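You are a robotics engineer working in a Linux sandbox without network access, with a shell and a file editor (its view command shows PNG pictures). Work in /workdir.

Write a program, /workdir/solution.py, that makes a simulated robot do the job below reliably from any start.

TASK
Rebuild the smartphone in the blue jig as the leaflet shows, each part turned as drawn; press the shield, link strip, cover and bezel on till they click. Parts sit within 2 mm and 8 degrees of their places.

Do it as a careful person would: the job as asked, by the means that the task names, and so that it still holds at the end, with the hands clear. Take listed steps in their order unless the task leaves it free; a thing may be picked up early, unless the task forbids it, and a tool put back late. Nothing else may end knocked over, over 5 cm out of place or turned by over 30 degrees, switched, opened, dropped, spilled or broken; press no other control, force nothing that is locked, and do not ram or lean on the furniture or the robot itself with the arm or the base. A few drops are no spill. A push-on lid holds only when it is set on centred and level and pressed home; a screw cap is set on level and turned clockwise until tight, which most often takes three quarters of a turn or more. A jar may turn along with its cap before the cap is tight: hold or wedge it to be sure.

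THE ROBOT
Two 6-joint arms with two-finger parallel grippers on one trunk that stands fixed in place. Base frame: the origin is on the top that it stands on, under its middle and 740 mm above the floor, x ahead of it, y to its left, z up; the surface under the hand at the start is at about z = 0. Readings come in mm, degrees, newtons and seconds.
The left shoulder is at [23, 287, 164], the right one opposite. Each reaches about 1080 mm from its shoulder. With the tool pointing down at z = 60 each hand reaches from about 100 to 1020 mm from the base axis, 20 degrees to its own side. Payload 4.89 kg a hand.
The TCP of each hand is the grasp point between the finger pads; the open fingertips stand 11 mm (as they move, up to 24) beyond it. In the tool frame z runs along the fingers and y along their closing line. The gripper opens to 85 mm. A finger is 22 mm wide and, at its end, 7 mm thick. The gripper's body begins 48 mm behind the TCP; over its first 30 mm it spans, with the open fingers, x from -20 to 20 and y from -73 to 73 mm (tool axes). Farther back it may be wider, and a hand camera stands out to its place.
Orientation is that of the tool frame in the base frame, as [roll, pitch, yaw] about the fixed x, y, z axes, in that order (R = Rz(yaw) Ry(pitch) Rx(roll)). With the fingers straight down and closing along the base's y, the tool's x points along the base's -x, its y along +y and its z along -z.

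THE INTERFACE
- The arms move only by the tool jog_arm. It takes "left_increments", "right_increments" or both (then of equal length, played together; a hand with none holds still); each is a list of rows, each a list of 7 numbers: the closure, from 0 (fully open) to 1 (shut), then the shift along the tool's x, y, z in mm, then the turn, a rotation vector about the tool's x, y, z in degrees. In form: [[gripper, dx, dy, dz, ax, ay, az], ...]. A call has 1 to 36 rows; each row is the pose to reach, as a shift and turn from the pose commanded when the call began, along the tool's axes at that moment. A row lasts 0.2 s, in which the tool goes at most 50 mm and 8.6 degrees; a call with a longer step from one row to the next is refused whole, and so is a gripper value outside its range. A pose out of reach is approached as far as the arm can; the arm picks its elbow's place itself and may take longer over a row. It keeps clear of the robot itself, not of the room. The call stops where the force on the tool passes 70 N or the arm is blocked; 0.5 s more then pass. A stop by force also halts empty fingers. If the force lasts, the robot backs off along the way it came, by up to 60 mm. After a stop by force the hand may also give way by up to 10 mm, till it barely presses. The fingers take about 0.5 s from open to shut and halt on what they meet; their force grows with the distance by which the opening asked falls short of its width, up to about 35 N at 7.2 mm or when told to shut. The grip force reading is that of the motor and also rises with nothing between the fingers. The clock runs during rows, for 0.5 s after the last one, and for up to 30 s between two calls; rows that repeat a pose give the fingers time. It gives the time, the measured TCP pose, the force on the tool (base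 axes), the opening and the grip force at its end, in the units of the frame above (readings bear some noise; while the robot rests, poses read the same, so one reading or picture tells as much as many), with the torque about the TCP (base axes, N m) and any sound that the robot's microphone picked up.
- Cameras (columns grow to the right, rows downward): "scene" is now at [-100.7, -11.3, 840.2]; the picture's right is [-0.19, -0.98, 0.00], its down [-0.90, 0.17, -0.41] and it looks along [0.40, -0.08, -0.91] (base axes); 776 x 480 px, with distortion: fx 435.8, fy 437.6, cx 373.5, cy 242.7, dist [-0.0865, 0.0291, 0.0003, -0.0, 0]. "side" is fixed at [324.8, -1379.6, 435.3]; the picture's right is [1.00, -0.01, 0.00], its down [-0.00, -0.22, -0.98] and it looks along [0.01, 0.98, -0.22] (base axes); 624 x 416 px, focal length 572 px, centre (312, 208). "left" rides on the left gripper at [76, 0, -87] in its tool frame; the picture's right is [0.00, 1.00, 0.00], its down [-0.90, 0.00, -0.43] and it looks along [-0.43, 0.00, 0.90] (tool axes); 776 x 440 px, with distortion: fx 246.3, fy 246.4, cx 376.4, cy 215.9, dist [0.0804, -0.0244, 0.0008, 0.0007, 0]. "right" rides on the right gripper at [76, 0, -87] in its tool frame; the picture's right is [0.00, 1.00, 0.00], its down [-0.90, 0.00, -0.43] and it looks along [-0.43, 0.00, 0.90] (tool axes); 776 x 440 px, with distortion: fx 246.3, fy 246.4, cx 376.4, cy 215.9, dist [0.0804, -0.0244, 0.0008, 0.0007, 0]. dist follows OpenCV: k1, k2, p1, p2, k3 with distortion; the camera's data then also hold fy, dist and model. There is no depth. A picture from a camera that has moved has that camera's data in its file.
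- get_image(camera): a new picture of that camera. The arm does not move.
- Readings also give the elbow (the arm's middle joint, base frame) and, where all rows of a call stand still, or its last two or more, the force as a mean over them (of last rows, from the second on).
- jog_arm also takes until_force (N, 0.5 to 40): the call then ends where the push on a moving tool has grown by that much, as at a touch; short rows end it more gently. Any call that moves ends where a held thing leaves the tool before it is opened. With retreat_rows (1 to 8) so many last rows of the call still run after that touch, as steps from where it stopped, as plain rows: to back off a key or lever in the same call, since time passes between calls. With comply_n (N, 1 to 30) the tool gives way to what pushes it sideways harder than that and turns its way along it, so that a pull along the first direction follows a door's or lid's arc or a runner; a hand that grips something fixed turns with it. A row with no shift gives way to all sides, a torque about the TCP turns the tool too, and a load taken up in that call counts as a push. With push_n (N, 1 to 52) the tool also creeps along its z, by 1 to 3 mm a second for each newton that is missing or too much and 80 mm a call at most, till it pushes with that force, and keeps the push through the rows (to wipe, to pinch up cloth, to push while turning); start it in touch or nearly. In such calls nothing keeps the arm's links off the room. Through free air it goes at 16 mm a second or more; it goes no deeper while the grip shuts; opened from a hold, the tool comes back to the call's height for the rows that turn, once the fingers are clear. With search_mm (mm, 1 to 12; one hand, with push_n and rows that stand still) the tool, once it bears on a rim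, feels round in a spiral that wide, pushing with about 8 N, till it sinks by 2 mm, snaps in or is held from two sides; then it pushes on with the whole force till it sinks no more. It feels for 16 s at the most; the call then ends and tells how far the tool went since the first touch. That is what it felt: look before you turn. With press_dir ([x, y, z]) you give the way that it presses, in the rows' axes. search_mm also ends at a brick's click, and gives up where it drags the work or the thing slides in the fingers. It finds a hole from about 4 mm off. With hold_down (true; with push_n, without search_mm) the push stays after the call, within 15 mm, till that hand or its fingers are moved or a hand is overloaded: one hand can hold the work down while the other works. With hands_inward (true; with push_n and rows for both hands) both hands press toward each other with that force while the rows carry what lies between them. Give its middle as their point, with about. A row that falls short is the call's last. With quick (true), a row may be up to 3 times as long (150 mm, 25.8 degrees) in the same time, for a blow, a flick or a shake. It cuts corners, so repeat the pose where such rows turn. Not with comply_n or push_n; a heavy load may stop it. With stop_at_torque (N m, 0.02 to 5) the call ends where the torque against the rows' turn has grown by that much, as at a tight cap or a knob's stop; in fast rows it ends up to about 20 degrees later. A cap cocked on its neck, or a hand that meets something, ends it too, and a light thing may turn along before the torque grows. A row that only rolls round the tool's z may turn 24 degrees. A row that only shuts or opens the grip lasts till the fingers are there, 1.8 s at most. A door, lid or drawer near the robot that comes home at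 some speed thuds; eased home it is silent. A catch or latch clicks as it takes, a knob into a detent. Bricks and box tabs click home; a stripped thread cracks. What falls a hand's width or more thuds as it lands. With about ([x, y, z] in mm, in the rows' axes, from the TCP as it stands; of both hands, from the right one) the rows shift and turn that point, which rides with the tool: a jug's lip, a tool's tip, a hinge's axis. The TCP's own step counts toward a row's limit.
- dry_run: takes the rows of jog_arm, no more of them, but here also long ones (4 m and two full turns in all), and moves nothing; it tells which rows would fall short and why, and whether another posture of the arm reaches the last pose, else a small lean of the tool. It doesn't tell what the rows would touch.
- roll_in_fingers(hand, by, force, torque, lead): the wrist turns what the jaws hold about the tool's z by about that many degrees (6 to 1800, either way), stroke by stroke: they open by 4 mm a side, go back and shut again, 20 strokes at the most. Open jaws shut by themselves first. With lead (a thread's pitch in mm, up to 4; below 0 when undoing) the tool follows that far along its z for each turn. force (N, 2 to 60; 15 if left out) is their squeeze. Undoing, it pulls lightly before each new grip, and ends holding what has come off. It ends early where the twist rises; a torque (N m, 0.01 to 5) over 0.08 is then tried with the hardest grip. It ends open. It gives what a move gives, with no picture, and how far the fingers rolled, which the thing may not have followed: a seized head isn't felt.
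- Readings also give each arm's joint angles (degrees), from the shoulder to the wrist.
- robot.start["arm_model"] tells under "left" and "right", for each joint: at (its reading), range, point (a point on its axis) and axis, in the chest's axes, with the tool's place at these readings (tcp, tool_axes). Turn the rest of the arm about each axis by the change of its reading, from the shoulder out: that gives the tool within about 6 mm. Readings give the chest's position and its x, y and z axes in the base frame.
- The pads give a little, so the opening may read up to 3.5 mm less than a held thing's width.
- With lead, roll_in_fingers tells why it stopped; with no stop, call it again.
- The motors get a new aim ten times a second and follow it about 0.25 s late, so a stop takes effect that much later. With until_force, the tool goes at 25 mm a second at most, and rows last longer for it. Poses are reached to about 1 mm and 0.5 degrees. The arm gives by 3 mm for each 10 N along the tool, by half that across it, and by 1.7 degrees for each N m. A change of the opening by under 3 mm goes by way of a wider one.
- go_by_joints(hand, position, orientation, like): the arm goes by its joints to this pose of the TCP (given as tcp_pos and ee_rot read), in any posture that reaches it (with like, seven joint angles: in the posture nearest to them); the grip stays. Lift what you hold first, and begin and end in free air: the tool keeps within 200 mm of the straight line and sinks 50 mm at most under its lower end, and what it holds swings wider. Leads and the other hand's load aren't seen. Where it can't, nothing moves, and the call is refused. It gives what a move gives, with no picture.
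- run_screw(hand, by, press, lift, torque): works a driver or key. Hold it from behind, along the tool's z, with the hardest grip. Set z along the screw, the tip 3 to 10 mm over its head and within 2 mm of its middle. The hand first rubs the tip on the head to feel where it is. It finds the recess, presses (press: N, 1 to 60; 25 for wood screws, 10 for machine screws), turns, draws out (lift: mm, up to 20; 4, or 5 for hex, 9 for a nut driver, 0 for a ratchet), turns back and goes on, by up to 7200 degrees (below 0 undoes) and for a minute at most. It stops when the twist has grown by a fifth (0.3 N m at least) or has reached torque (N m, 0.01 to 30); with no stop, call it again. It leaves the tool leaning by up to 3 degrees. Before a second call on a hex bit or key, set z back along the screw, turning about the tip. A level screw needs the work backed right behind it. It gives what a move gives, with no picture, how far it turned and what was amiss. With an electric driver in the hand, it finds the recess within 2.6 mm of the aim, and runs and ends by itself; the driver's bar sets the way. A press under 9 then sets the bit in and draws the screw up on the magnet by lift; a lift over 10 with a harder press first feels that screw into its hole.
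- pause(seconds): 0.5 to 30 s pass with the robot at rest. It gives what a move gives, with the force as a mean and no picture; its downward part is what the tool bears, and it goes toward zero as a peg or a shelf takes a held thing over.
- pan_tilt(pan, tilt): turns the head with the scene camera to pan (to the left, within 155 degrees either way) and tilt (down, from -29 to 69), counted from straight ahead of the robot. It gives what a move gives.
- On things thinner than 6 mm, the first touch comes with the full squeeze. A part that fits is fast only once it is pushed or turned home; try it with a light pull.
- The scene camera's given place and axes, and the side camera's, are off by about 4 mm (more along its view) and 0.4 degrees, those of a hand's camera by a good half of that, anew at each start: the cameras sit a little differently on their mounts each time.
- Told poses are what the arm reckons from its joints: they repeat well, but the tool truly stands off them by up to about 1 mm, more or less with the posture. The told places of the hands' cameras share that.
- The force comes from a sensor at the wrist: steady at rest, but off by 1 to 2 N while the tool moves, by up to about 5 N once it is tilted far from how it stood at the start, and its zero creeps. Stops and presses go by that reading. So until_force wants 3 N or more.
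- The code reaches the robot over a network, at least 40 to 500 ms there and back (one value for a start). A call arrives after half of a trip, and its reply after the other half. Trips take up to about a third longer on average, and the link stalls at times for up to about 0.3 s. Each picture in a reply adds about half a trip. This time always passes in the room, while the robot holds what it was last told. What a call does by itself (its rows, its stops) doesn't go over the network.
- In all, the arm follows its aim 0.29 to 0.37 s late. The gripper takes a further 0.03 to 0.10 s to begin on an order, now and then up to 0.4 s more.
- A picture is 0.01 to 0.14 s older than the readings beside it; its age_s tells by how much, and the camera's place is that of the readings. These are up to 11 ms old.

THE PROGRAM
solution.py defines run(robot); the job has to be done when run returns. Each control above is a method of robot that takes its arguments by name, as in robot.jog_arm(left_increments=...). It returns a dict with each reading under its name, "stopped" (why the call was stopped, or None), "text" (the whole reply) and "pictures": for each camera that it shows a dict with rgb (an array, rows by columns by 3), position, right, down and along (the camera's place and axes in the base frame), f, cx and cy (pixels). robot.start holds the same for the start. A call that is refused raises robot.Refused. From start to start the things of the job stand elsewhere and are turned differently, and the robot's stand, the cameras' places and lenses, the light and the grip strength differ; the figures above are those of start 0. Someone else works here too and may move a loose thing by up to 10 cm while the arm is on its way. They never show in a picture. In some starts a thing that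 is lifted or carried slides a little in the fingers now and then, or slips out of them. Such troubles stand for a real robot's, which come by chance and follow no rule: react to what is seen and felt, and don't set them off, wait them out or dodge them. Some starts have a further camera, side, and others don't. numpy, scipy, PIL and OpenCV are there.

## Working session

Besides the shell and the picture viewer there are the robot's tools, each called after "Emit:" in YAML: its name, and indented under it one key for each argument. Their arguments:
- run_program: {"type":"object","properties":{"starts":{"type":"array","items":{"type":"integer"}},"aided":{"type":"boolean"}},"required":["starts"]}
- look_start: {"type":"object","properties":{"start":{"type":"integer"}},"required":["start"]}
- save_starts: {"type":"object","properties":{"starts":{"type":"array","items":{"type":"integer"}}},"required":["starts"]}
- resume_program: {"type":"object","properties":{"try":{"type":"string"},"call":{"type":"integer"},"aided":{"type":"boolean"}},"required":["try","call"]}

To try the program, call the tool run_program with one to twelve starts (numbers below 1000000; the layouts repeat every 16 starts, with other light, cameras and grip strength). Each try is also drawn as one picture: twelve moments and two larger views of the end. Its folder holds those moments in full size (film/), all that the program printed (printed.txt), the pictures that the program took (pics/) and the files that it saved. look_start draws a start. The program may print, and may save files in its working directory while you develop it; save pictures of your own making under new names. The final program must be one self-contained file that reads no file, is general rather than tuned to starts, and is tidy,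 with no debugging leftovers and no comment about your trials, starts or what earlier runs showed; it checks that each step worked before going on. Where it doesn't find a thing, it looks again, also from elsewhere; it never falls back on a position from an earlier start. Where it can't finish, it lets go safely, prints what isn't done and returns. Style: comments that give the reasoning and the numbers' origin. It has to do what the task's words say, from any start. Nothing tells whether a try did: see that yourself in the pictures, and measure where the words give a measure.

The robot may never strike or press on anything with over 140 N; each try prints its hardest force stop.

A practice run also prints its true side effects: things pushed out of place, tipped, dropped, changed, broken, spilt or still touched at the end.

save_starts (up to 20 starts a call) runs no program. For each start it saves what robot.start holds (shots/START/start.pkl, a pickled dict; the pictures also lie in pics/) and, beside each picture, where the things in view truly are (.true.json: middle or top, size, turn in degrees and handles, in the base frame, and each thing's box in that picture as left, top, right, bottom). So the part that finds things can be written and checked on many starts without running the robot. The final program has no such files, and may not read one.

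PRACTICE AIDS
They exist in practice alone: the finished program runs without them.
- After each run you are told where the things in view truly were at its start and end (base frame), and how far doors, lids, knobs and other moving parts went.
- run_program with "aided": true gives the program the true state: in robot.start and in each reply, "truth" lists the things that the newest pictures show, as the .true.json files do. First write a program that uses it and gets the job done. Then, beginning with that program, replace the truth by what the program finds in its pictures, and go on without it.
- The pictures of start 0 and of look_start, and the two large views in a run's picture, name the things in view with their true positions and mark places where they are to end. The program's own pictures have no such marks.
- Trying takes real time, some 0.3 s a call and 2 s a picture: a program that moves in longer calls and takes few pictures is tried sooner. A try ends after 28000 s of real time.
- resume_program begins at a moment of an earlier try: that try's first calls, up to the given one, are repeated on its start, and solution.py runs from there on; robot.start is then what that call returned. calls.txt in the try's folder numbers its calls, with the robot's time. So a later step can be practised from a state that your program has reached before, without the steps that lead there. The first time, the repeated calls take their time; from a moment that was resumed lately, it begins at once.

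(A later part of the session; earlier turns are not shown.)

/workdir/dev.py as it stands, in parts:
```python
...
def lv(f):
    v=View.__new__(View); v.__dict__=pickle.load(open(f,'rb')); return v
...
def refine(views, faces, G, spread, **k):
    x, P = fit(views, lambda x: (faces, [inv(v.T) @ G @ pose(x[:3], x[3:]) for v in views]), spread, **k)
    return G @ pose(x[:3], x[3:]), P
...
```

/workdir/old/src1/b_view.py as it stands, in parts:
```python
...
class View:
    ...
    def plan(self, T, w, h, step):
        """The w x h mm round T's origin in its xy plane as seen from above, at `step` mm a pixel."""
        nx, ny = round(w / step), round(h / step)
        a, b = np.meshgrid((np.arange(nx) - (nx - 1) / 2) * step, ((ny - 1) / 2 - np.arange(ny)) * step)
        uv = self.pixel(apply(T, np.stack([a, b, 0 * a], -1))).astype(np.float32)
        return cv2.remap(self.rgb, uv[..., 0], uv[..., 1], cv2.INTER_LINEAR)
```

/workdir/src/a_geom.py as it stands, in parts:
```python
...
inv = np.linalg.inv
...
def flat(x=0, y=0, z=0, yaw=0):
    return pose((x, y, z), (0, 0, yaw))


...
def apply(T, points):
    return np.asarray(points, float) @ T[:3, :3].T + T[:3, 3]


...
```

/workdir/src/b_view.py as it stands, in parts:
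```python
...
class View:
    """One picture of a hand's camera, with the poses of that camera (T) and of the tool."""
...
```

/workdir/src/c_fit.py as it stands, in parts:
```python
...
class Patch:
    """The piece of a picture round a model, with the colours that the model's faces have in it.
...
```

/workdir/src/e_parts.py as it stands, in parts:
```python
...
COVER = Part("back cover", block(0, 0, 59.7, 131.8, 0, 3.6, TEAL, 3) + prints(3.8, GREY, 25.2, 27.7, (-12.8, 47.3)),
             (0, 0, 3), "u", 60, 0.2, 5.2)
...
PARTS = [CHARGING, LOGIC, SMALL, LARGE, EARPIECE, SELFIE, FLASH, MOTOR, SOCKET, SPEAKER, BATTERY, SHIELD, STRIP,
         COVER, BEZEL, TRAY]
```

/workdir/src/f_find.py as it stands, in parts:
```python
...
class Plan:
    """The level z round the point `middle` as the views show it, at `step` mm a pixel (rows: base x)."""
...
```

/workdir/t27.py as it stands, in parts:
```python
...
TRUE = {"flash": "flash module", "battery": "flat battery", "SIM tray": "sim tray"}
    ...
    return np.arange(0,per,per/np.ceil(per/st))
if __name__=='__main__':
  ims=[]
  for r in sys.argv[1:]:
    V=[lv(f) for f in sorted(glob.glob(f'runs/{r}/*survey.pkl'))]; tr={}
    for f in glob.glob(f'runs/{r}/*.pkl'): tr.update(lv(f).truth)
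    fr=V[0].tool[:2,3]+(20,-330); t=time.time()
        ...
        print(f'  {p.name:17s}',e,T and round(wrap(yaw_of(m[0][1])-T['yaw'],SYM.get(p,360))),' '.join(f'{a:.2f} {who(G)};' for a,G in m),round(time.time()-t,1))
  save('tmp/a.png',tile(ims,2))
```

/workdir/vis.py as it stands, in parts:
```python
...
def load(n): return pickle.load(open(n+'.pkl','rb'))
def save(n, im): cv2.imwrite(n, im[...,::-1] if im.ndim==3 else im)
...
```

Emit:
run_program:
  starts: [108,109,110,111,112,113,114,115,116,119]
  aided: true

```text
start 108: the program ran to its end; ended at 197 s after 158 calls; force stops 0; side effects: none; picture: runs/023_start108/film.png
truly, at the start (base frame, mm): large camera middle [376.0, 189.0, 16.0], turned -78.0 degrees; small camera middle [301.0, 180.0, 16.0], turned -83.0 degrees; selfie camera middle [318.0, 126.0, 15.0], turned -78.0 degrees; flash module middle [325.0, 70.0, 15.0], turned -87.0 degrees; earpiece middle [390.0, 78.0, 15.0], turned -82.0 degrees; vibration motor middle [285.0, -220.0, 15.0], turned -74.0 degrees; loudspeaker middle [229.0, -314.0, 15.0], turned -69.0 degrees; headphone socket middle [233.0, -237.0, 15.0], turned -76.0 degrees; flat battery middle [343.0, -179.0, 15.0], turned -69.0 degrees; charging board middle [170.0, -263.0, 15.0], turned -72.0 degrees; logic board middle [383.0, 134.0, 15.0], turned -79.0 degrees; sim tray middle [206.0, 102.0, 14.0], turned -83.0 degrees; steel shield middle [263.0, 62.0, 14.0], turned -83.0 degrees; link strip middle [247.0, -180.0, 14.0], turned -72.0 degrees; back cover middle [337.0, -279.0, 15.0], turned -72.0 degrees; camera bezel middle [220.0, 170.0, 15.0], turned -83.0 degrees
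truly, at the end (base frame, mm): large camera middle [376.0, 189.0, 16.0], turned -78.0 degrees; small camera middle [301.0, 180.0, 16.0], turned -83.0 degrees; selfie camera middle [318.0, 126.0, 15.0], turned -78.0 degrees; flash module middle [325.0, 70.0, 15.0], turned -87.0 degrees; earpiece middle [390.0, 78.0, 15.0], turned -82.0 degrees; vibration motor middle [285.0, -220.0, 15.0], turned -74.0 degrees; loudspeaker middle [229.0, -314.0, 15.0], turned -69.0 degrees; headphone socket middle [233.0, -237.0, 15.0], turned -76.0 degrees; flat battery middle [343.0, -179.0, 15.0], turned -69.0 degrees; charging board middle [170.0, -263.0, 15.0], turned -72.0 degrees; logic board middle [383.0, 134.0, 15.0], turned -79.0 degrees; sim tray middle [206.0, 102.0, 14.0], turned -83.0 degrees; steel shield middle [263.0, 62.0, 14.0], turned -83.0 degrees; link strip middle [247.0, -180.0, 14.0], turned -72.0 degrees; back cover middle [337.0, -279.0, 15.0], turned -72.0 degrees; camera bezel middle [220.0, 170.0, 15.0], turned -83.0 degrees
scene 0.768957793712616 [267. -31.  23.   0.   0. -90.]
jig 0.5974497199058533 [276. -25.  23.   0.   0. -90.]
mount [76.553, -3.768, -89.53, -20.183, -20.32, 88.281] frame [277.129, -30.025, 23.2, -0.0, -0.0, -90.015]

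start 109: the program ran to its end; ended at 183 s after 161 calls; force stops 0; side effects: none; picture: runs/023_start109/film.png
truly, at the start (base frame, mm): large camera middle [335.0, 176.0, 16.0], turned -78.0 degrees; small camera middle [260.0, 165.0, 16.0], turned -82.0 degrees; selfie camera middle [277.0, 111.0, 15.0], turned -78.0 degrees; flash module middle [285.0, 56.0, 15.0], turned -87.0 degrees; earpiece middle [350.0, 65.0, 15.0], turned -81.0 degrees; vibration motor middle [291.0, -204.0, 15.0], turned -93.0 degrees; loudspeaker middle [207.0, -274.0, 15.0], turned -88.0 degrees; headphone socket middle [237.0, -203.0, 15.0], turned -95.0 degrees; flat battery middle [359.0, -184.0, 15.0], turned -88.0 degrees; charging board middle [168.0, -207.0, 15.0], turned -91.0 degrees; logic board middle [343.0, 120.0, 15.0], turned -78.0 degrees; sim tray middle [165.0, 87.0, 14.0], turned -82.0 degrees; steel shield middle [223.0, 47.0, 14.0], turned -82.0 degrees; link strip middle [268.0, -154.0, 14.0], turned -91.0 degrees; back cover middle [321.0, -277.0, 15.0], turned -91.0 degrees; camera bezel middle [179.0, 154.0, 15.0], turned -82.0 degrees
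truly, at the end (base frame, mm): large camera middle [335.0, 176.0, 16.0], turned -78.0 degrees; small camera middle [260.0, 165.0, 16.0], turned -82.0 degrees; selfie camera middle [277.0, 111.0, 15.0], turned -78.0 degrees; flash module middle [285.0, 56.0, 15.0], turned -87.0 degrees; earpiece middle [350.0, 65.0, 15.0], turned -81.0 degrees; vibration motor middle [291.0, -204.0, 15.0], turned -93.0 degrees; loudspeaker middle [207.0, -274.0, 15.0], turned -88.0 degrees; headphone socket middle [237.0, -203.0, 15.0], turned -95.0 degrees; flat battery middle [359.0, -184.0, 15.0], turned -88.0 degrees; charging board middle [168.0, -207.0, 15.0], turned -91.0 degrees; logic board middle [343.0, 120.0, 15.0], turned -78.0 degrees; sim tray middle [165.0, 87.0, 14.0], turned -82.0 degrees; steel shield middle [223.0, 47.0, 14.0], turned -82.0 degrees; link strip middle [268.0, -154.0, 14.0], turned -91.0 degrees; back cover middle [321.0, -277.0, 15.0], turned -91.0 degrees; camera bezel middle [179.0, 154.0, 15.0], turned -82.0 degrees
scene 0.7004895806312561 [331. -79.  23.   0.   0. -90.]
jig 0.6279320120811462 [324. -79.  23.   0.   0. -90.]
mount [72.181, -0.24, -85.253, -19.74, -20.148, 88.434] frame [327.682, -79.008, 22.8, 0.0, 0.0, -89.96]
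no reach -380

start 110: the program ran to its end; ended at 186 s after 158 calls; force stops 0; side effects: none; picture: runs/023_start110/film.png
truly, at the start (base frame, mm): large camera middle [384.0, 166.0, 16.0], turned -91.0 degrees; small camera middle [309.0, 173.0, 16.0], turned -96.0 degrees; selfie camera middle [313.0, 117.0, 15.0], turned -91.0 degrees; flash module middle [307.0, 61.0, 15.0], turned -100.0 degrees; earpiece middle [373.0, 54.0, 15.0], turned -95.0 degrees; vibration motor middle [304.0, -209.0, 15.0], turned -99.0 degrees; loudspeaker middle [213.0, -269.0, 15.0], turned -95.0 degrees; headphone socket middle [251.0, -201.0, 15.0], turned -101.0 degrees; flat battery middle [375.0, -196.0, 15.0], turned -94.0 degrees; charging board middle [183.0, -198.0, 15.0], turned -97.0 degrees; logic board middle [379.0, 110.0, 15.0], turned -92.0 degrees; sim tray middle [199.0, 119.0, 14.0], turned -96.0 degrees; steel shield middle [246.0, 67.0, 14.0], turned -96.0 degrees; link strip middle [287.0, -156.0, 14.0], turned -98.0 degrees; back cover middle [326.0, -284.0, 15.0], turned -98.0 degrees; camera bezel middle [227.0, 182.0, 15.0], turned -96.0 degrees
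truly, at the end (base frame, mm): large camera middle [384.0, 166.0, 16.0], turned -91.0 degrees; small camera middle [309.0, 173.0, 16.0], turned -96.0 degrees; selfie camera middle [313.0, 117.0, 15.0], turned -91.0 degrees; flash module middle [307.0, 61.0, 15.0], turned -100.0 degrees; earpiece middle [373.0, 54.0, 15.0], turned -95.0 degrees; vibration motor middle [304.0, -209.0, 15.0], turned -99.0 degrees; loudspeaker middle [213.0, -269.0, 15.0], turned -95.0 degrees; headphone socket middle [251.0, -201.0, 15.0], turned -101.0 degrees; flat battery middle [375.0, -196.0, 15.0], turned -94.0 degrees; charging board middle [183.0, -198.0, 15.0], turned -97.0 degrees; logic board middle [379.0, 110.0, 15.0], turned -92.0 degrees; sim tray middle [199.0, 119.0, 14.0], turned -96.0 degrees; steel shield middle [246.0, 67.0, 14.0], turned -96.0 degrees; link strip middle [287.0, -156.0, 14.0], turned -98.0 degrees; back cover middle [326.0, -284.0, 15.0], turned -98.0 degrees; camera bezel middle [227.0, 182.0, 15.0], turned -96.0 degrees
scene 0.7695686221122742 [275. -23.  23.   0.   0. -90.]
jig 0.6266859173774719 [277. -32.  23.   0.   0. -90.]
mount [76.023, -0.34, -85.66, -20.152, -19.536, 88.403] frame [276.489, -29.623, 22.3, 0.0, 0.0, -89.915]

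start 111: the program ran to its end; ended at 172 s after 160 calls; force stops 0; side effects: none; picture: runs/023_start111/film.png
truly, at the start (base frame, mm): large camera middle [384.0, 200.0, 16.0], turned -101.0 degrees; small camera middle [310.0, 220.0, 16.0], turned -105.0 degrees; selfie camera middle [305.0, 164.0, 15.0], turned -101.0 degrees; flash module middle [291.0, 110.0, 15.0], turned -109.0 degrees; earpiece middle [354.0, 92.0, 15.0], turned -104.0 degrees; loudspeaker middle [176.0, -278.0, 15.0], turned -79.0 degrees; headphone socket middle [194.0, -203.0, 15.0], turned -86.0 degrees; flat battery middle [312.0, -165.0, 15.0], turned -79.0 degrees; charging board middle [128.0, -218.0, 15.0], turned -82.0 degrees; logic board middle [369.0, 146.0, 15.0], turned -101.0 degrees; sim tray middle [193.0, 185.0, 14.0], turned -105.0 degrees; steel shield middle [231.0, 126.0, 14.0], turned -105.0 degrees; link strip middle [217.0, -150.0, 14.0], turned -82.0 degrees; back cover middle [289.0, -263.0, 15.0], turned -82.0 degrees; camera bezel middle [231.0, 242.0, 15.0], turned -105.0 degrees; smartphone leaflet middle [561.0, -33.0, 133.0], turned -91.0 degrees
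truly, at the end (base frame, mm): large camera middle [384.0, 200.0, 16.0], turned -101.0 degrees; small camera middle [310.0, 220.0, 16.0], turned -105.0 degrees; selfie camera middle [305.0, 164.0, 15.0], turned -101.0 degrees; flash module middle [291.0, 110.0, 15.0], turned -109.0 degrees; earpiece middle [354.0, 92.0, 15.0], turned -104.0 degrees; loudspeaker middle [176.0, -278.0, 15.0], turned -79.0 degrees; headphone socket middle [194.0, -203.0, 15.0], turned -86.0 degrees; flat battery middle [312.0, -165.0, 15.0], turned -79.0 degrees; charging board middle [128.0, -218.0, 15.0], turned -82.0 degrees; logic board middle [369.0, 146.0, 15.0], turned -101.0 degrees; sim tray middle [193.0, 185.0, 14.0], turned -105.0 degrees; steel shield middle [231.0, 126.0, 14.0], turned -105.0 degrees; link strip middle [217.0, -150.0, 14.0], turned -82.0 degrees; back cover middle [289.0, -263.0, 15.0], turned -82.0 degrees; camera bezel middle [231.0, 242.0, 15.0], turned -105.0 degrees; parts rest middle [284.0, 169.0, 7.0], turned -105.0 degrees
scene 0.7900134325027466 [271. -35.  23.   0.   0. -90.]
jig 0.5826044678688049 [278. -30.  23.   0.   0. -90.]
mount [79.008, 0.356, -88.609, -20.15, -20.293, 88.196] frame [277.162, -29.41, 22.4, 0.0, 0.0, -89.894]

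start 112: the program ran to its end; ended at 169 s after 163 calls; force stops 0; side effects: none; picture: runs/023_start112/film.png
truly, at the start (base frame, mm): large camera middle [285.0, 204.0, 16.0], turned -56.0 degrees; small camera middle [219.0, 166.0, 16.0], turned -60.0 degrees; selfie camera middle [255.0, 123.0, 15.0], turned -56.0 degrees; flash module middle [283.0, 74.0, 15.0], turned -65.0 degrees; earpiece middle [341.0, 106.0, 15.0], turned -59.0 degrees; loudspeaker middle [231.0, -353.0, 15.0], turned -82.0 degrees; flat battery middle [372.0, -245.0, 15.0], turned -81.0 degrees; charging board middle [185.0, -291.0, 15.0], turned -84.0 degrees; logic board middle [313.0, 155.0, 15.0], turned -56.0 degrees; sim tray middle [161.0, 58.0, 14.0], turned -60.0 degrees; steel shield middle [229.0, 43.0, 14.0], turned -60.0 degrees; link strip middle [277.0, -226.0, 14.0], turned -85.0 degrees; back cover middle [345.0, -342.0, 15.0], turned -85.0 degrees; camera bezel middle [148.0, 126.0, 15.0], turned -60.0 degrees; smartphone leaflet middle [589.0, -69.0, 133.0], turned -100.0 degrees; yellow phone middle [509.0, 295.0, 31.0], turned -90.0 degrees
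truly, at the end (base frame, mm): large camera middle [285.0, 204.0, 16.0], turned -56.0 degrees; small camera middle [219.0, 166.0, 16.0], turned -60.0 degrees; selfie camera middle [255.0, 123.0, 15.0], turned -56.0 degrees; flash module middle [283.0, 74.0, 15.0], turned -65.0 degrees; earpiece middle [341.0, 106.0, 15.0], turned -59.0 degrees; loudspeaker middle [231.0, -353.0, 15.0], turned -82.0 degrees; flat battery middle [372.0, -245.0, 15.0], turned -81.0 degrees; charging board middle [185.0, -291.0, 15.0], turned -84.0 degrees; logic board middle [313.0, 155.0, 15.0], turned -56.0 degrees; sim tray middle [161.0, 58.0, 14.0], turned -60.0 degrees; steel shield middle [229.0, 43.0, 14.0], turned -60.0 degrees; link strip middle [277.0, -226.0, 14.0], turned -85.0 degrees; back cover middle [345.0, -342.0, 15.0], turned -85.0 degrees; camera bezel middle [148.0, 126.0, 15.0], turned -60.0 degrees; parts rest middle [236.0, 112.0, 7.0], turned -60.0 degrees; smartphone frame middle [327.0, -80.0, 23.0], turned -90.0 degrees
scene 0.7448311448097229 [319. -87.  23.   0.   0. -90.]
jig 0.5976371765136719 [329. -83.  23.   0.   0. -90.]
mount [78.144, 0.599, -88.452, -20.653, -20.063, 88.46] frame [327.382, -79.816, 22.9, 0.0, 0.0, -89.886]
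no reach -380

start 113: the program ran to its end; ended at 178 s after 158 calls; force stops 0; side effects: none; picture: runs/023_start113/film.png
truly, at the start (base frame, mm): large camera middle [373.0, 182.0, 16.0], turned -89.0 degrees; small camera middle [297.0, 186.0, 16.0], turned -93.0 degrees; selfie camera middle [304.0, 130.0, 15.0], turned -88.0 degrees; flash module middle [301.0, 74.0, 15.0], turned -97.0 degrees; earpiece middle [366.0, 70.0, 15.0], turned -92.0 degrees; vibration motor middle [304.0, -237.0, 15.0], turned -114.0 degrees; loudspeaker middle [201.0, -271.0, 15.0], turned -110.0 degrees; headphone socket middle [255.0, -216.0, 15.0], turned -116.0 degrees; flat battery middle [376.0, -243.0, 15.0], turned -109.0 degrees; charging board middle [190.0, -195.0, 15.0], turned -113.0 degrees; logic board middle [369.0, 126.0, 15.0], turned -89.0 degrees; sim tray middle [189.0, 127.0, 14.0], turned -93.0 degrees; steel shield middle [239.0, 77.0, 14.0], turned -93.0 degrees; link strip middle [302.0, -182.0, 14.0], turned -113.0 degrees; back cover middle [306.0, -316.0, 15.0], turned -113.0 degrees; camera bezel middle [215.0, 191.0, 15.0], turned -93.0 degrees
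truly, at the end (base frame, mm): large camera middle [373.0, 182.0, 16.0], turned -89.0 degrees; small camera middle [297.0, 186.0, 16.0], turned -93.0 degrees; selfie camera middle [304.0, 130.0, 15.0], turned -88.0 degrees; flash module middle [301.0, 74.0, 15.0], turned -97.0 degrees; earpiece middle [366.0, 70.0, 15.0], turned -92.0 degrees; loudspeaker middle [201.0, -271.0, 15.0], turned -110.0 degrees; headphone socket middle [255.0, -216.0, 15.0], turned -116.0 degrees; flat battery middle [376.0, -243.0, 15.0], turned -109.0 degrees; charging board middle [190.0, -195.0, 15.0], turned -113.0 degrees; logic board middle [369.0, 126.0, 15.0], turned -89.0 degrees; sim tray middle [189.0, 127.0, 14.0], turned -93.0 degrees; steel shield middle [239.0, 77.0, 14.0], turned -93.0 degrees; link strip middle [302.0, -182.0, 14.0], turned -113.0 degrees; back cover middle [306.0, -316.0, 15.0], turned -113.0 degrees; camera bezel middle [215.0, 191.0, 15.0], turned -93.0 degrees; parts rest middle [282.0, 131.0, 7.0], turned -93.0 degrees
scene 0.8099668622016907 [275. -27.  23.   0.   0. -90.]
jig 0.5745207071304321 [280. -31.  23.   0.   0. -90.]
mount [78.34, 0.462, -92.258, -20.162, -19.51, 88.545] frame [277.546, -29.63, 22.7, 0.0, 0.0, -89.964]

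start 114: the program ran to its end; ended at 152 s after 166 calls; force stops 0; side effects: none; picture: runs/023_start114/film.png
truly, at the start (base frame, mm): large camera middle [287.0, 188.0, 16.0], turned -86.0 degrees; small camera middle [211.0, 188.0, 16.0], turned -90.0 degrees; selfie camera middle [221.0, 132.0, 15.0], turned -85.0 degrees; flash module middle [221.0, 76.0, 15.0], turned -94.0 degrees; earpiece middle [287.0, 76.0, 15.0], turned -89.0 degrees; loudspeaker middle [144.0, -293.0, 15.0], turned -74.0 degrees; headphone socket middle [155.0, -217.0, 15.0], turned -81.0 degrees; flat battery middle [269.0, -169.0, 15.0], turned -74.0 degrees; charging board middle [90.0, -238.0, 15.0], turned -77.0 degrees; logic board middle [287.0, 132.0, 15.0], turned -86.0 degrees; sim tray middle [107.0, 123.0, 14.0], turned -90.0 degrees; steel shield middle [159.0, 76.0, 14.0], turned -90.0 degrees; link strip middle [173.0, -162.0, 14.0], turned -77.0 degrees; back cover middle [255.0, -268.0, 15.0], turned -77.0 degrees; camera bezel middle [129.0, 188.0, 15.0], turned -90.0 degrees; yellow phone middle [459.0, 345.0, 31.0], turned -90.0 degrees
truly, at the end (base frame, mm): large camera middle [287.0, 188.0, 16.0], turned -86.0 degrees; small camera middle [211.0, 188.0, 16.0], turned -90.0 degrees; selfie camera middle [221.0, 132.0, 15.0], turned -85.0 degrees; flash module middle [221.0, 76.0, 15.0], turned -94.0 degrees; earpiece middle [287.0, 76.0, 15.0], turned -89.0 degrees; loudspeaker middle [144.0, -293.0, 15.0], turned -74.0 degrees; headphone socket middle [155.0, -217.0, 15.0], turned -81.0 degrees; flat battery middle [269.0, -169.0, 15.0], turned -74.0 degrees; charging board middle [90.0, -238.0, 15.0], turned -77.0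 degrees; logic board middle [287.0, 132.0, 15.0], turned -86.0 degrees; sim tray middle [107.0, 123.0, 14.0], turned -90.0 degrees; steel shield middle [159.0, 76.0, 14.0], turned -90.0 degrees; link strip middle [173.0, -162.0, 14.0], turned -77.0 degrees; back cover middle [255.0, -268.0, 15.0], turned -77.0 degrees; camera bezel middle [129.0, 188.0, 15.0], turned -90.0 degrees; parts rest middle [199.0, 132.0, 7.0], turned -90.0 degrees
scene 0.8148846626281738 [267. -31.  23.   0.   0. -90.]
jig 0.6443621516227722 [276. -30.  23.   0.   0. -90.]
mount [75.259, 1.04, -84.553, -20.07, -19.935, 88.495] frame [276.417, -29.639, 22.9, 0.0, 0.0, -89.97]
charging board [False  True False False] False

start 115: the program ran to its end; ended at 168 s after 161 calls; force stops 0; side effects: none; picture: runs/023_start115/film.png
truly, at the start (base frame, mm): large camera middle [346.0, 138.0, 16.0], turned -99.0 degrees; small camera middle [272.0, 155.0, 16.0], turned -103.0 degrees; selfie camera middle [269.0, 99.0, 15.0], turned -98.0 degrees; flash module middle [256.0, 44.0, 15.0], turned -107.0 degrees; earpiece middle [320.0, 29.0, 15.0], turned -102.0 degrees; loudspeaker middle [208.0, -327.0, 15.0], turned -95.0 degrees; headphone socket middle [246.0, -260.0, 15.0], turned -101.0 degrees; flat battery middle [370.0, -255.0, 15.0], turned -94.0 degrees; charging board middle [177.0, -256.0, 15.0], turned -98.0 degrees; logic board middle [333.0, 84.0, 15.0], turned -99.0 degrees; sim tray middle [156.0, 115.0, 14.0], turned -103.0 degrees; steel shield middle [196.0, 58.0, 14.0], turned -103.0 degrees; link strip middle [282.0, -214.0, 14.0], turned -98.0 degrees; back cover middle [321.0, -343.0, 15.0], turned -98.0 degrees; camera bezel middle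 [192.0, 174.0, 15.0], turned -103.0 degrees; smartphone leaflet middle [595.0, -112.0, 133.0], turned -83.0 degrees
truly, at the end (base frame, mm): large camera middle [346.0, 138.0, 16.0], turned -99.0 degrees; small camera middle [272.0, 155.0, 16.0], turned -103.0 degrees; selfie camera middle [269.0, 99.0, 15.0], turned -98.0 degrees; flash module middle [256.0, 44.0, 15.0], turned -107.0 degrees; earpiece middle [320.0, 29.0, 15.0], turned -102.0 degrees; loudspeaker middle [208.0, -327.0, 15.0], turned -95.0 degrees; headphone socket middle [246.0, -260.0, 15.0], turned -101.0 degrees; flat battery middle [370.0, -255.0, 15.0], turned -94.0 degrees; charging board middle [177.0, -256.0, 15.0], turned -98.0 degrees; logic board middle [333.0, 84.0, 15.0], turned -99.0 degrees; sim tray middle [156.0, 115.0, 14.0], turned -103.0 degrees; steel shield middle [196.0, 58.0, 14.0], turned -103.0 degrees; link strip middle [282.0, -214.0, 14.0], turned -98.0 degrees; back cover middle [321.0, -343.0, 15.0], turned -98.0 degrees; camera bezel middle [192.0, 174.0, 15.0], turned -103.0 degrees; parts rest middle [247.0, 104.0, 7.0], turned -103.0 degrees
scene 0.7769503593444824 [323. -79.  23.   0.   0. -90.]
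jig 0.6053383946418762 [329. -82.  23.   0.   0. -90.]
mount [77.263, 0.766, -87.919, -20.085, -19.853, 88.365] frame [327.059, -79.903, 22.7, 0.0, 0.0, -89.999]
no reach -380

start 116: the program ran to its end; ended at 206 s after 163 calls; force stops 0; side effects: none; picture: runs/023_start116/film.png
truly, at the start (base frame, mm): large camera middle [277.0, 226.0, 16.0], turned -83.0 degrees; small camera middle [201.0, 223.0, 16.0], turned -87.0 degrees; selfie camera middle [214.0, 167.0, 15.0], turned -83.0 degrees; flash module middle [216.0, 111.0, 15.0], turned -92.0 degrees; earpiece middle [282.0, 114.0, 15.0], turned -87.0 degrees; loudspeaker middle [214.0, -308.0, 15.0], turned -75.0 degrees; headphone socket middle [227.0, -232.0, 15.0], turned -81.0 degrees; flat battery middle [342.0, -185.0, 15.0], turned -75.0 degrees; charging board middle [162.0, -251.0, 15.0], turned -78.0 degrees; logic board middle [280.0, 170.0, 15.0], turned -84.0 degrees; sim tray middle [100.0, 153.0, 14.0], turned -88.0 degrees; steel shield middle [154.0, 109.0, 14.0], turned -88.0 degrees; link strip middle [246.0, -177.0, 14.0], turned -78.0 degrees; back cover middle [326.0, -285.0, 15.0], turned -78.0 degrees; camera bezel middle [119.0, 219.0, 15.0], turned -88.0 degrees; smartphone leaflet middle [530.0, -102.0, 133.0], turned -88.0 degrees
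truly, at the end (base frame, mm): large camera middle [277.0, 226.0, 16.0], turned -83.0 degrees; small camera middle [201.0, 223.0, 16.0], turned -87.0 degrees; selfie camera middle [214.0, 167.0, 15.0], turned -83.0 degrees; flash module middle [216.0, 111.0, 15.0], turned -92.0 degrees; earpiece middle [282.0, 114.0, 15.0], turned -87.0 degrees; loudspeaker middle [214.0, -308.0, 15.0], turned -75.0 degrees; headphone socket middle [227.0, -232.0, 15.0], turned -81.0 degrees; flat battery middle [342.0, -185.0, 15.0], turned -75.0 degrees; charging board middle [162.0, -251.0, 15.0], turned -78.0 degrees; logic board middle [280.0, 170.0, 15.0], turned -84.0 degrees; sim tray middle [100.0, 153.0, 14.0], turned -88.0 degrees; steel shield middle [154.0, 109.0, 14.0], turned -88.0 degrees; link strip middle [246.0, -177.0, 14.0], turned -78.0 degrees; back cover middle [326.0, -285.0, 15.0], turned -78.0 degrees; camera bezel middle [119.0, 219.0, 15.0], turned -88.0 degrees; parts rest middle [192.0, 166.0, 7.0], turned -88.0 degrees
scene 0.7970336079597473 [279. -27.  23.   0.   0. -90.]
jig 0.6240241527557373 [275. -29.  23.   0.   0. -90.]
mount [73.38, -1.685, -83.963, -20.269, -19.938, 88.327] frame [276.824, -29.787, 22.6, 0.0, 0.0, -89.945]
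camera bezel [ True False  True False] False

start 119: the program ran to its end; ended at 177 s after 161 calls; force stops 0; side effects: none; picture: runs/023_start119/film.png
truly, at the start (base frame, mm): large camera middle [293.0, 185.0, 16.0], turned -60.0 degrees; small camera middle [225.0, 152.0, 16.0], turned -64.0 degrees; selfie camera middle [258.0, 106.0, 15.0], turned -60.0 degrees; flash module middle [282.0, 56.0, 15.0], turned -69.0 degrees; earpiece middle [342.0, 84.0, 15.0], turned -63.0 degrees; loudspeaker middle [277.0, -353.0, 15.0], turned -59.0 degrees; headphone socket middle [268.0, -276.0, 15.0], turned -66.0 degrees; flat battery middle [366.0, -200.0, 15.0], turned -59.0 degrees; charging board middle [211.0, -313.0, 15.0], turned -62.0 degrees; logic board middle [318.0, 135.0, 15.0], turned -60.0 degrees; sim tray middle [159.0, 49.0, 14.0], turned -64.0 degrees; steel shield middle [226.0, 29.0, 14.0], turned -64.0 degrees; link strip middle [272.0, -218.0, 14.0], turned -62.0 degrees; back cover middle [378.0, -300.0, 15.0], turned -62.0 degrees; camera bezel middle [151.0, 117.0, 15.0], turned -64.0 degrees; yellow phone middle [509.0, 295.0, 31.0], turned -90.0 degrees
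truly, at the end (base frame, mm): large camera middle [293.0, 185.0, 16.0], turned -60.0 degrees; small camera middle [225.0, 152.0, 16.0], turned -64.0 degrees; selfie camera middle [258.0, 106.0, 15.0], turned -60.0 degrees; flash module middle [282.0, 56.0, 15.0], turned -69.0 degrees; earpiece middle [342.0, 84.0, 15.0], turned -63.0 degrees; loudspeaker middle [277.0, -353.0, 15.0], turned -59.0 degrees; headphone socket middle [268.0, -276.0, 15.0], turned -66.0 degrees; flat battery middle [366.0, -200.0, 15.0], turned -59.0 degrees; charging board middle [211.0, -313.0, 15.0], turned -62.0 degrees; logic board middle [318.0, 135.0, 15.0], turned -60.0 degrees; sim tray middle [159.0, 49.0, 14.0], turned -64.0 degrees; steel shield middle [226.0, 29.0, 14.0], turned -64.0 degrees; link strip middle [272.0, -218.0, 14.0], turned -62.0 degrees; back cover middle [378.0, -300.0, 15.0], turned -62.0 degrees; camera bezel middle [151.0, 117.0, 15.0], turned -64.0 degrees; parts rest middle [238.0, 97.0, 7.0], turned -64.0 degrees
scene 0.775333046913147 [323. -79.  23.   0.   0. -90.]
jig 0.6416764855384827 [327. -80.  23.   0.   0. -90.]
mount [74.926, -0.381, -85.95, -20.141, -19.881, 88.263] frame [327.269, -79.711, 23.1, -0.0, -0.0, -90.011]
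no reach -380
```

```bash
cd /workdir && cat > t28.py <<'E'
from t27 import *
RUNS=[f'021_start{s}' for s in (101,102,104,106,107)]+[f'023_start{s}' for s in (108,109,110,111,112,113,114,115,116,119)]
if __name__=='__main__':
  D={}
  for r in RUNS:
    V=[lv(f) for f in sorted(glob.glob(f'runs/{r}/*survey.pkl'))]; tr={}
    for f in glob.glob(f'runs/{r}/*.pkl'): tr.update(lv(f).truth)
    fr=V[0].tool[:2,3]+(20,-330 if r<'022' else -300)
    P=Plan(V,(fr[0]-30,fr[1]-30),17,(480,900),1); G={}; A={}
    for p in PARTS:
        T=tr.get(TRUE.get(p.name,p.name)); f=glob.glob(f"runs/{r}/*{p.name.replace(' ','_')}_a.pkl")
        if T and f:
            A[p.name]=lv(f[0]).__dict__; G[p.name]=refine([lv(f[0])],p.faces,flat(*T['centre'][:2],13.3,T['yaw']),[2,2,0,0,0,2])[0]
    D[r]=dict(P=P.__dict__,G=G,A=A,fr=fr,V=[v.__dict__ for v in V])
  pickle.dump(D,open('tmp/det.pkl','wb'))
  rows=[]
  for p in PARTS:
    row=[]
    for r in RUNS:
        P=D[r]['P']; G=D[r]['G'].get(p.name)
        if G is None: row.append(np.zeros((60,120,3),np.uint8)); continue
        s=max(p.hi[:2].max()*2.5,34)/60
        a,b=np.meshgrid((np.arange(60)-29.5)*s,(29.5-np.arange(60))*s); X=apply(G,np.dstack([a,b,0*a]))
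        uv=((X[...,:2]-P['corner'])/P['step']).astype(np.float32)
        v=View.__new__(View); v.__dict__=D[r]['A'][p.name]
        row.append(np.hstack([cv2.remap(P['rgb'],uv[...,1],uv[...,0],cv2.INTER_LINEAR).astype(np.uint8),v.plan(G@flat(0,0,p.hi[2]-.5),60*s,60*s,s)]))
    rows.append(np.hstack(row))
  save('tmp/a.png',np.vstack(rows))
E
python3 t28.py
```

```text
(no output)
```

View /workdir/tmp/a.png

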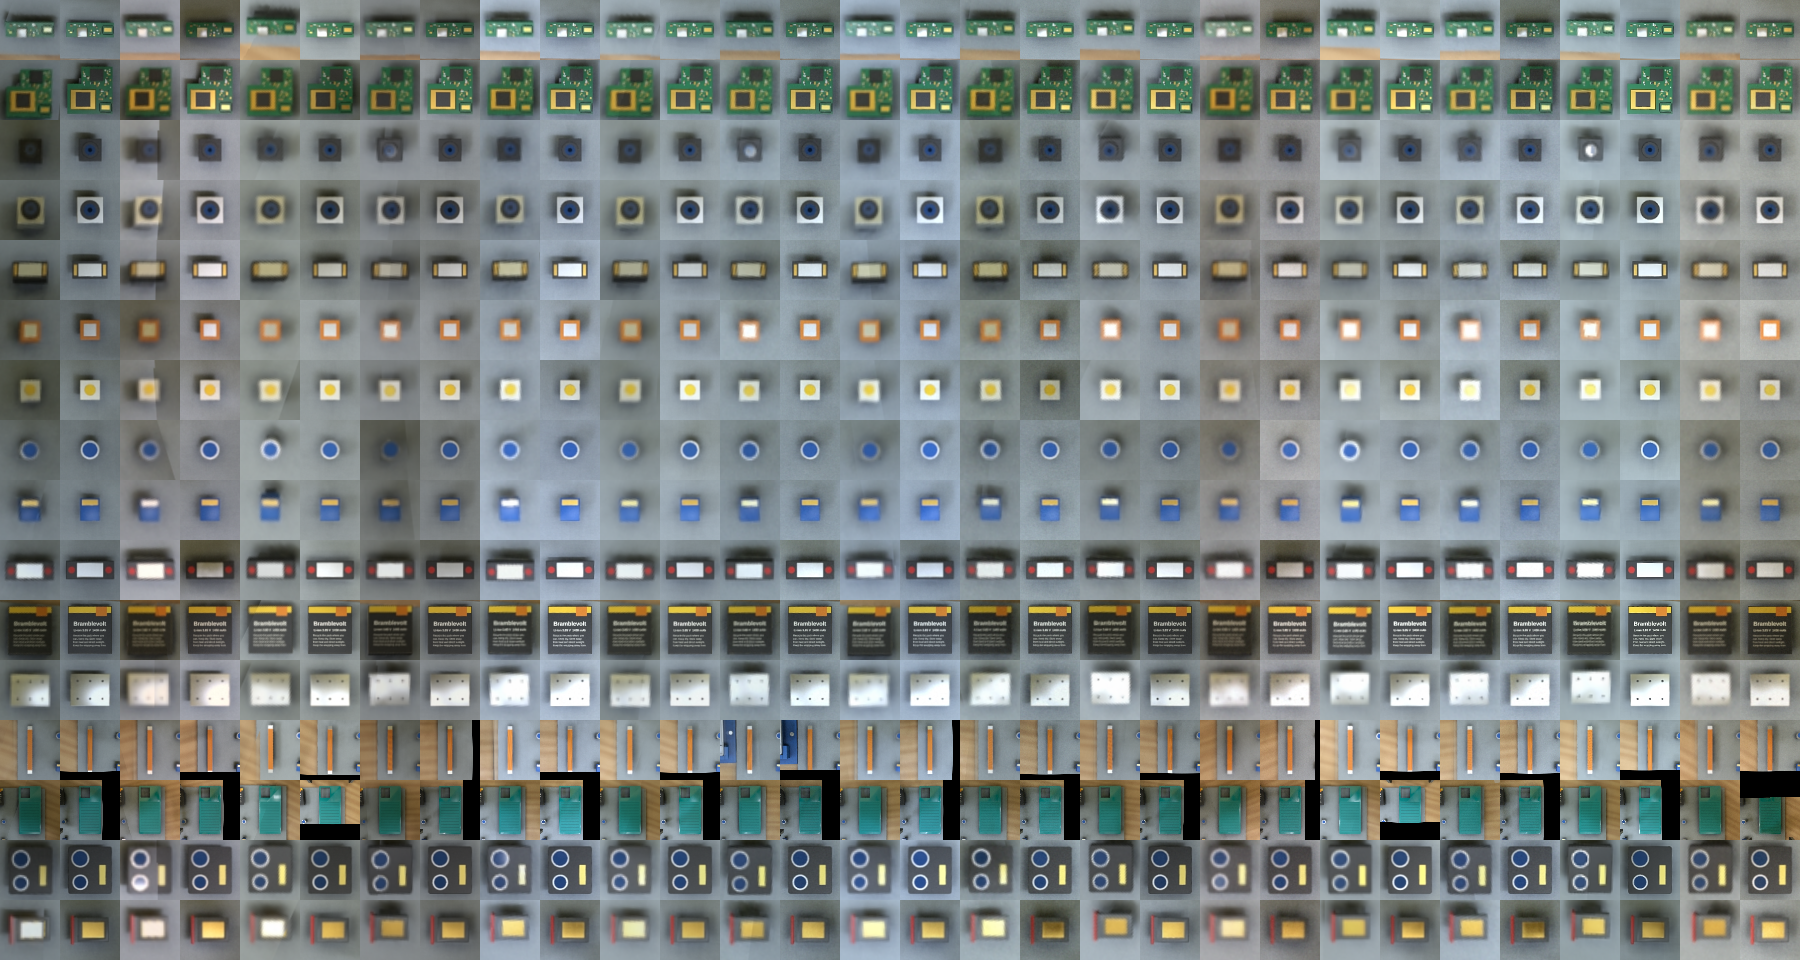

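```bash
cd /workdir && cat > t29.py <<'E'
from t28 import *
D=pickle.load(open('tmp/det.pkl','rb'))
def mk(d): v=View.__new__(View); v.__dict__=d; return v
mats=[]
for p in PARTS:
    C=[]
    for r in RUNS:
        if p.name not in D[r]['G']: continue
        v=mk(D[r]['A'][p.name]); G=D[r]['G'][p.name]
        pa=Patch(v,p.faces,inv(v.T)@G,0.8)
        if p not in (COVER,): 
            im=v.plan(G,p.hi[0]*2+24,p.hi[1]*2+24,1); mat=np.median(np.vstack([im[0],im[-1],im[:,0],im[:,-1]]),0); mats.append(mat)
        else: mat=np.median(mats,0)
        c=pa.colours/mat*(125,134,135); c[pa.areas<4]=np.nan; C.append(c)
    C=np.array(C)
    print(p.name)
    for k,f in enumerate([(None,np.zeros(3))]+p.faces):
        if np.isfinite(C[:,k]).any() and (k==0 or np.ptp(f[0][:,2])==0): print('    ',f[1].astype(int),np.nanmedian(C[:,k],0).round().astype(int),np.nanstd(C[:,k],0).round().astype(int))
print(np.median(mats,0))
P=D[RUNS[0]]['P']
for r in RUNS[:6]:
    P=D[r]['P']['rgb']; print(np.median(P[100:400,100:800].reshape(-1,3)[(P[100:400,100:800,0]-P[100:400,100:800,2]).ravel()>30],0))
E
python3 t29.py
```

```text
charging board
     [0 0 0] [ 97 106 107] [4 4 4]
     [ 30 115  65] [ 67 106  79] [6 6 6]
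     [175 172 155] [181 184 173] [11 12 14]
     [205 165  70] [199 176  95] [24 22 19]
logic board
     [0 0 0] [ 98 108 110] [3 3 3]
     [ 30 115  65] [ 55 103  73] [3 3 3]
     [ 30 115  65] [ 63 102  74] [6 4 5]
     [45 45 45] [51 58 52] [2 2 3]
     [205 165  70] [215 201 125] [32 33 29]
     [205 165  70] [198 170  87] [12 10  7]
     [45 45 45] [65 65 64] [4 3 4]
small camera
     [0 0 0] [100 108 110] [2 2 2]
     [45 45 45] [52 54 54] [1 1 1]
     [45 45 45] [55 58 60] [2 2 1]
     [ 40  65 110] [35 57 89] [2 1 1]
     [45 45 45] [10 21 39] [3 4 5]
large camera
     [0 0 0] [ 98 105 106] [2 2 2]
     [175 172 155] [176 182 179] [5 5 7]
     [45 45 45] [53 56 56] [4 3 4]
     [ 40  65 110] [37 57 88] [1 1 2]
     [45 45 45] [11 21 36] [3 3 4]
earpiece
     [0 0 0] [ 98 106 108] [3 3 3]
     [45 45 45] [43 43 42] [7 7 6]
     [175 172 155] [188 193 190] [ 8  8 10]
     [205 165  70] [180 155  84] [11  9  6]
     [205 165  70] [190 164  91] [12 10  6]
selfie camera
     [0 0 0] [104 109 111] [3 3 3]
     [215 120  45] [177 114  60] [5 3 5]
     [175 172 155] [191 197 197] [11 11 13]
flash
     [0 0 0] [102 109 111] [2 2 2]
     [215 215 205] [204 204 193] [7 5 5]
     [220 200  60] [201 176  60] [7 3 6]
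vibration motor
     [0 0 0] [106 115 117] [1 1 1]
     [175 172 155] [184 187 187] [13 13 14]
     [ 40  85 170] [ 51  86 147] [3 2 2]
headphone socket
     [0 0 0] [104 112 115] [1 2 2]
     [ 40  85 170] [ 62  93 146] [2 2 1]
     [205 165  70] [183 153  80] [12 11  6]
loudspeaker
     [0 0 0] [ 98 106 109] [3 3 3]
     [45 45 45] [59 59 59] [4 4 4]
     [175 172 155] [199 204 202] [15 16 19]
     [175  40  40] [167  59  57] [8 6 7]
     [175  40  40] [162  57  56] [5 3 3]
battery
     [0 0 0] [101 110 114] [3 2 2]
     [45 45 45] [72 76 74] [3 2 2]
     [220 200  60] [199 174  57] [5 5 3]
     [215 120  45] [183 116  45] [6 4 2]
steel shield
     [0 0 0] [101 109 110] [1 1 1]
     [175 172 155] [172 174 167] [6 7 9]
     [45 45 45] [77 84 93] [41 42 43]
     [45 45 45] [-18 -17 -27] [15 14 14]
     [45 45 45] [105 107 119] [30 30 30]
     [45 45 45] [17 15  6] [19 18 22]
     [45 45 45] [126 126 124] [29 30 28]
     [45 45 45] [47 49 35] [30 31 38]
link strip
     [0 0 0] [103 110 113] [3 4 5]
     [215 120  45] [193 123  61] [8 5 4]
     [175 172 155] [129 130 117] [15 13  6]
     [175 172 155] [221 226 223] [23 25 29]
back cover
     [0 0 0] [109 106  96] [14 15 16]
     [ 15 110 105] [ 40 108 102] [ 6 15 18]
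     [85 85 90] [54 61 58] [13 14 16]
camera bezel
     [0 0 0] [102 111 114] [2 2 2]
     [45 45 45] [61 63 63] [2 2 2]
     [175 172 155] [201 208 204] [13 14 15]
     [ 40  65 110] [33 56 90] [4 3 3]
     [175 172 155] [239 245 235] [16 19 23]
     [ 40  65 110] [33 55 89] [5 4 3]
     [220 200  60] [210 203 117] [7 5 2]
SIM tray
     [0 0 0] [102 109 112] [3 4 6]
     [85 85 90] [83 86 85] [4 4 5]
     [205 165  70] [201 170  88] [31 30 21]
     [175  40  40] [155  71  72] [8 7 9]
[143.  152.5 157. ]
[138.   116.    85.83]
[169.99 132.    93.01]
[159.4 129.   87. ]
[149.   119.99  84.  ]
[165.25 140.   105.  ]
[184.62 157.4  118.36]
```

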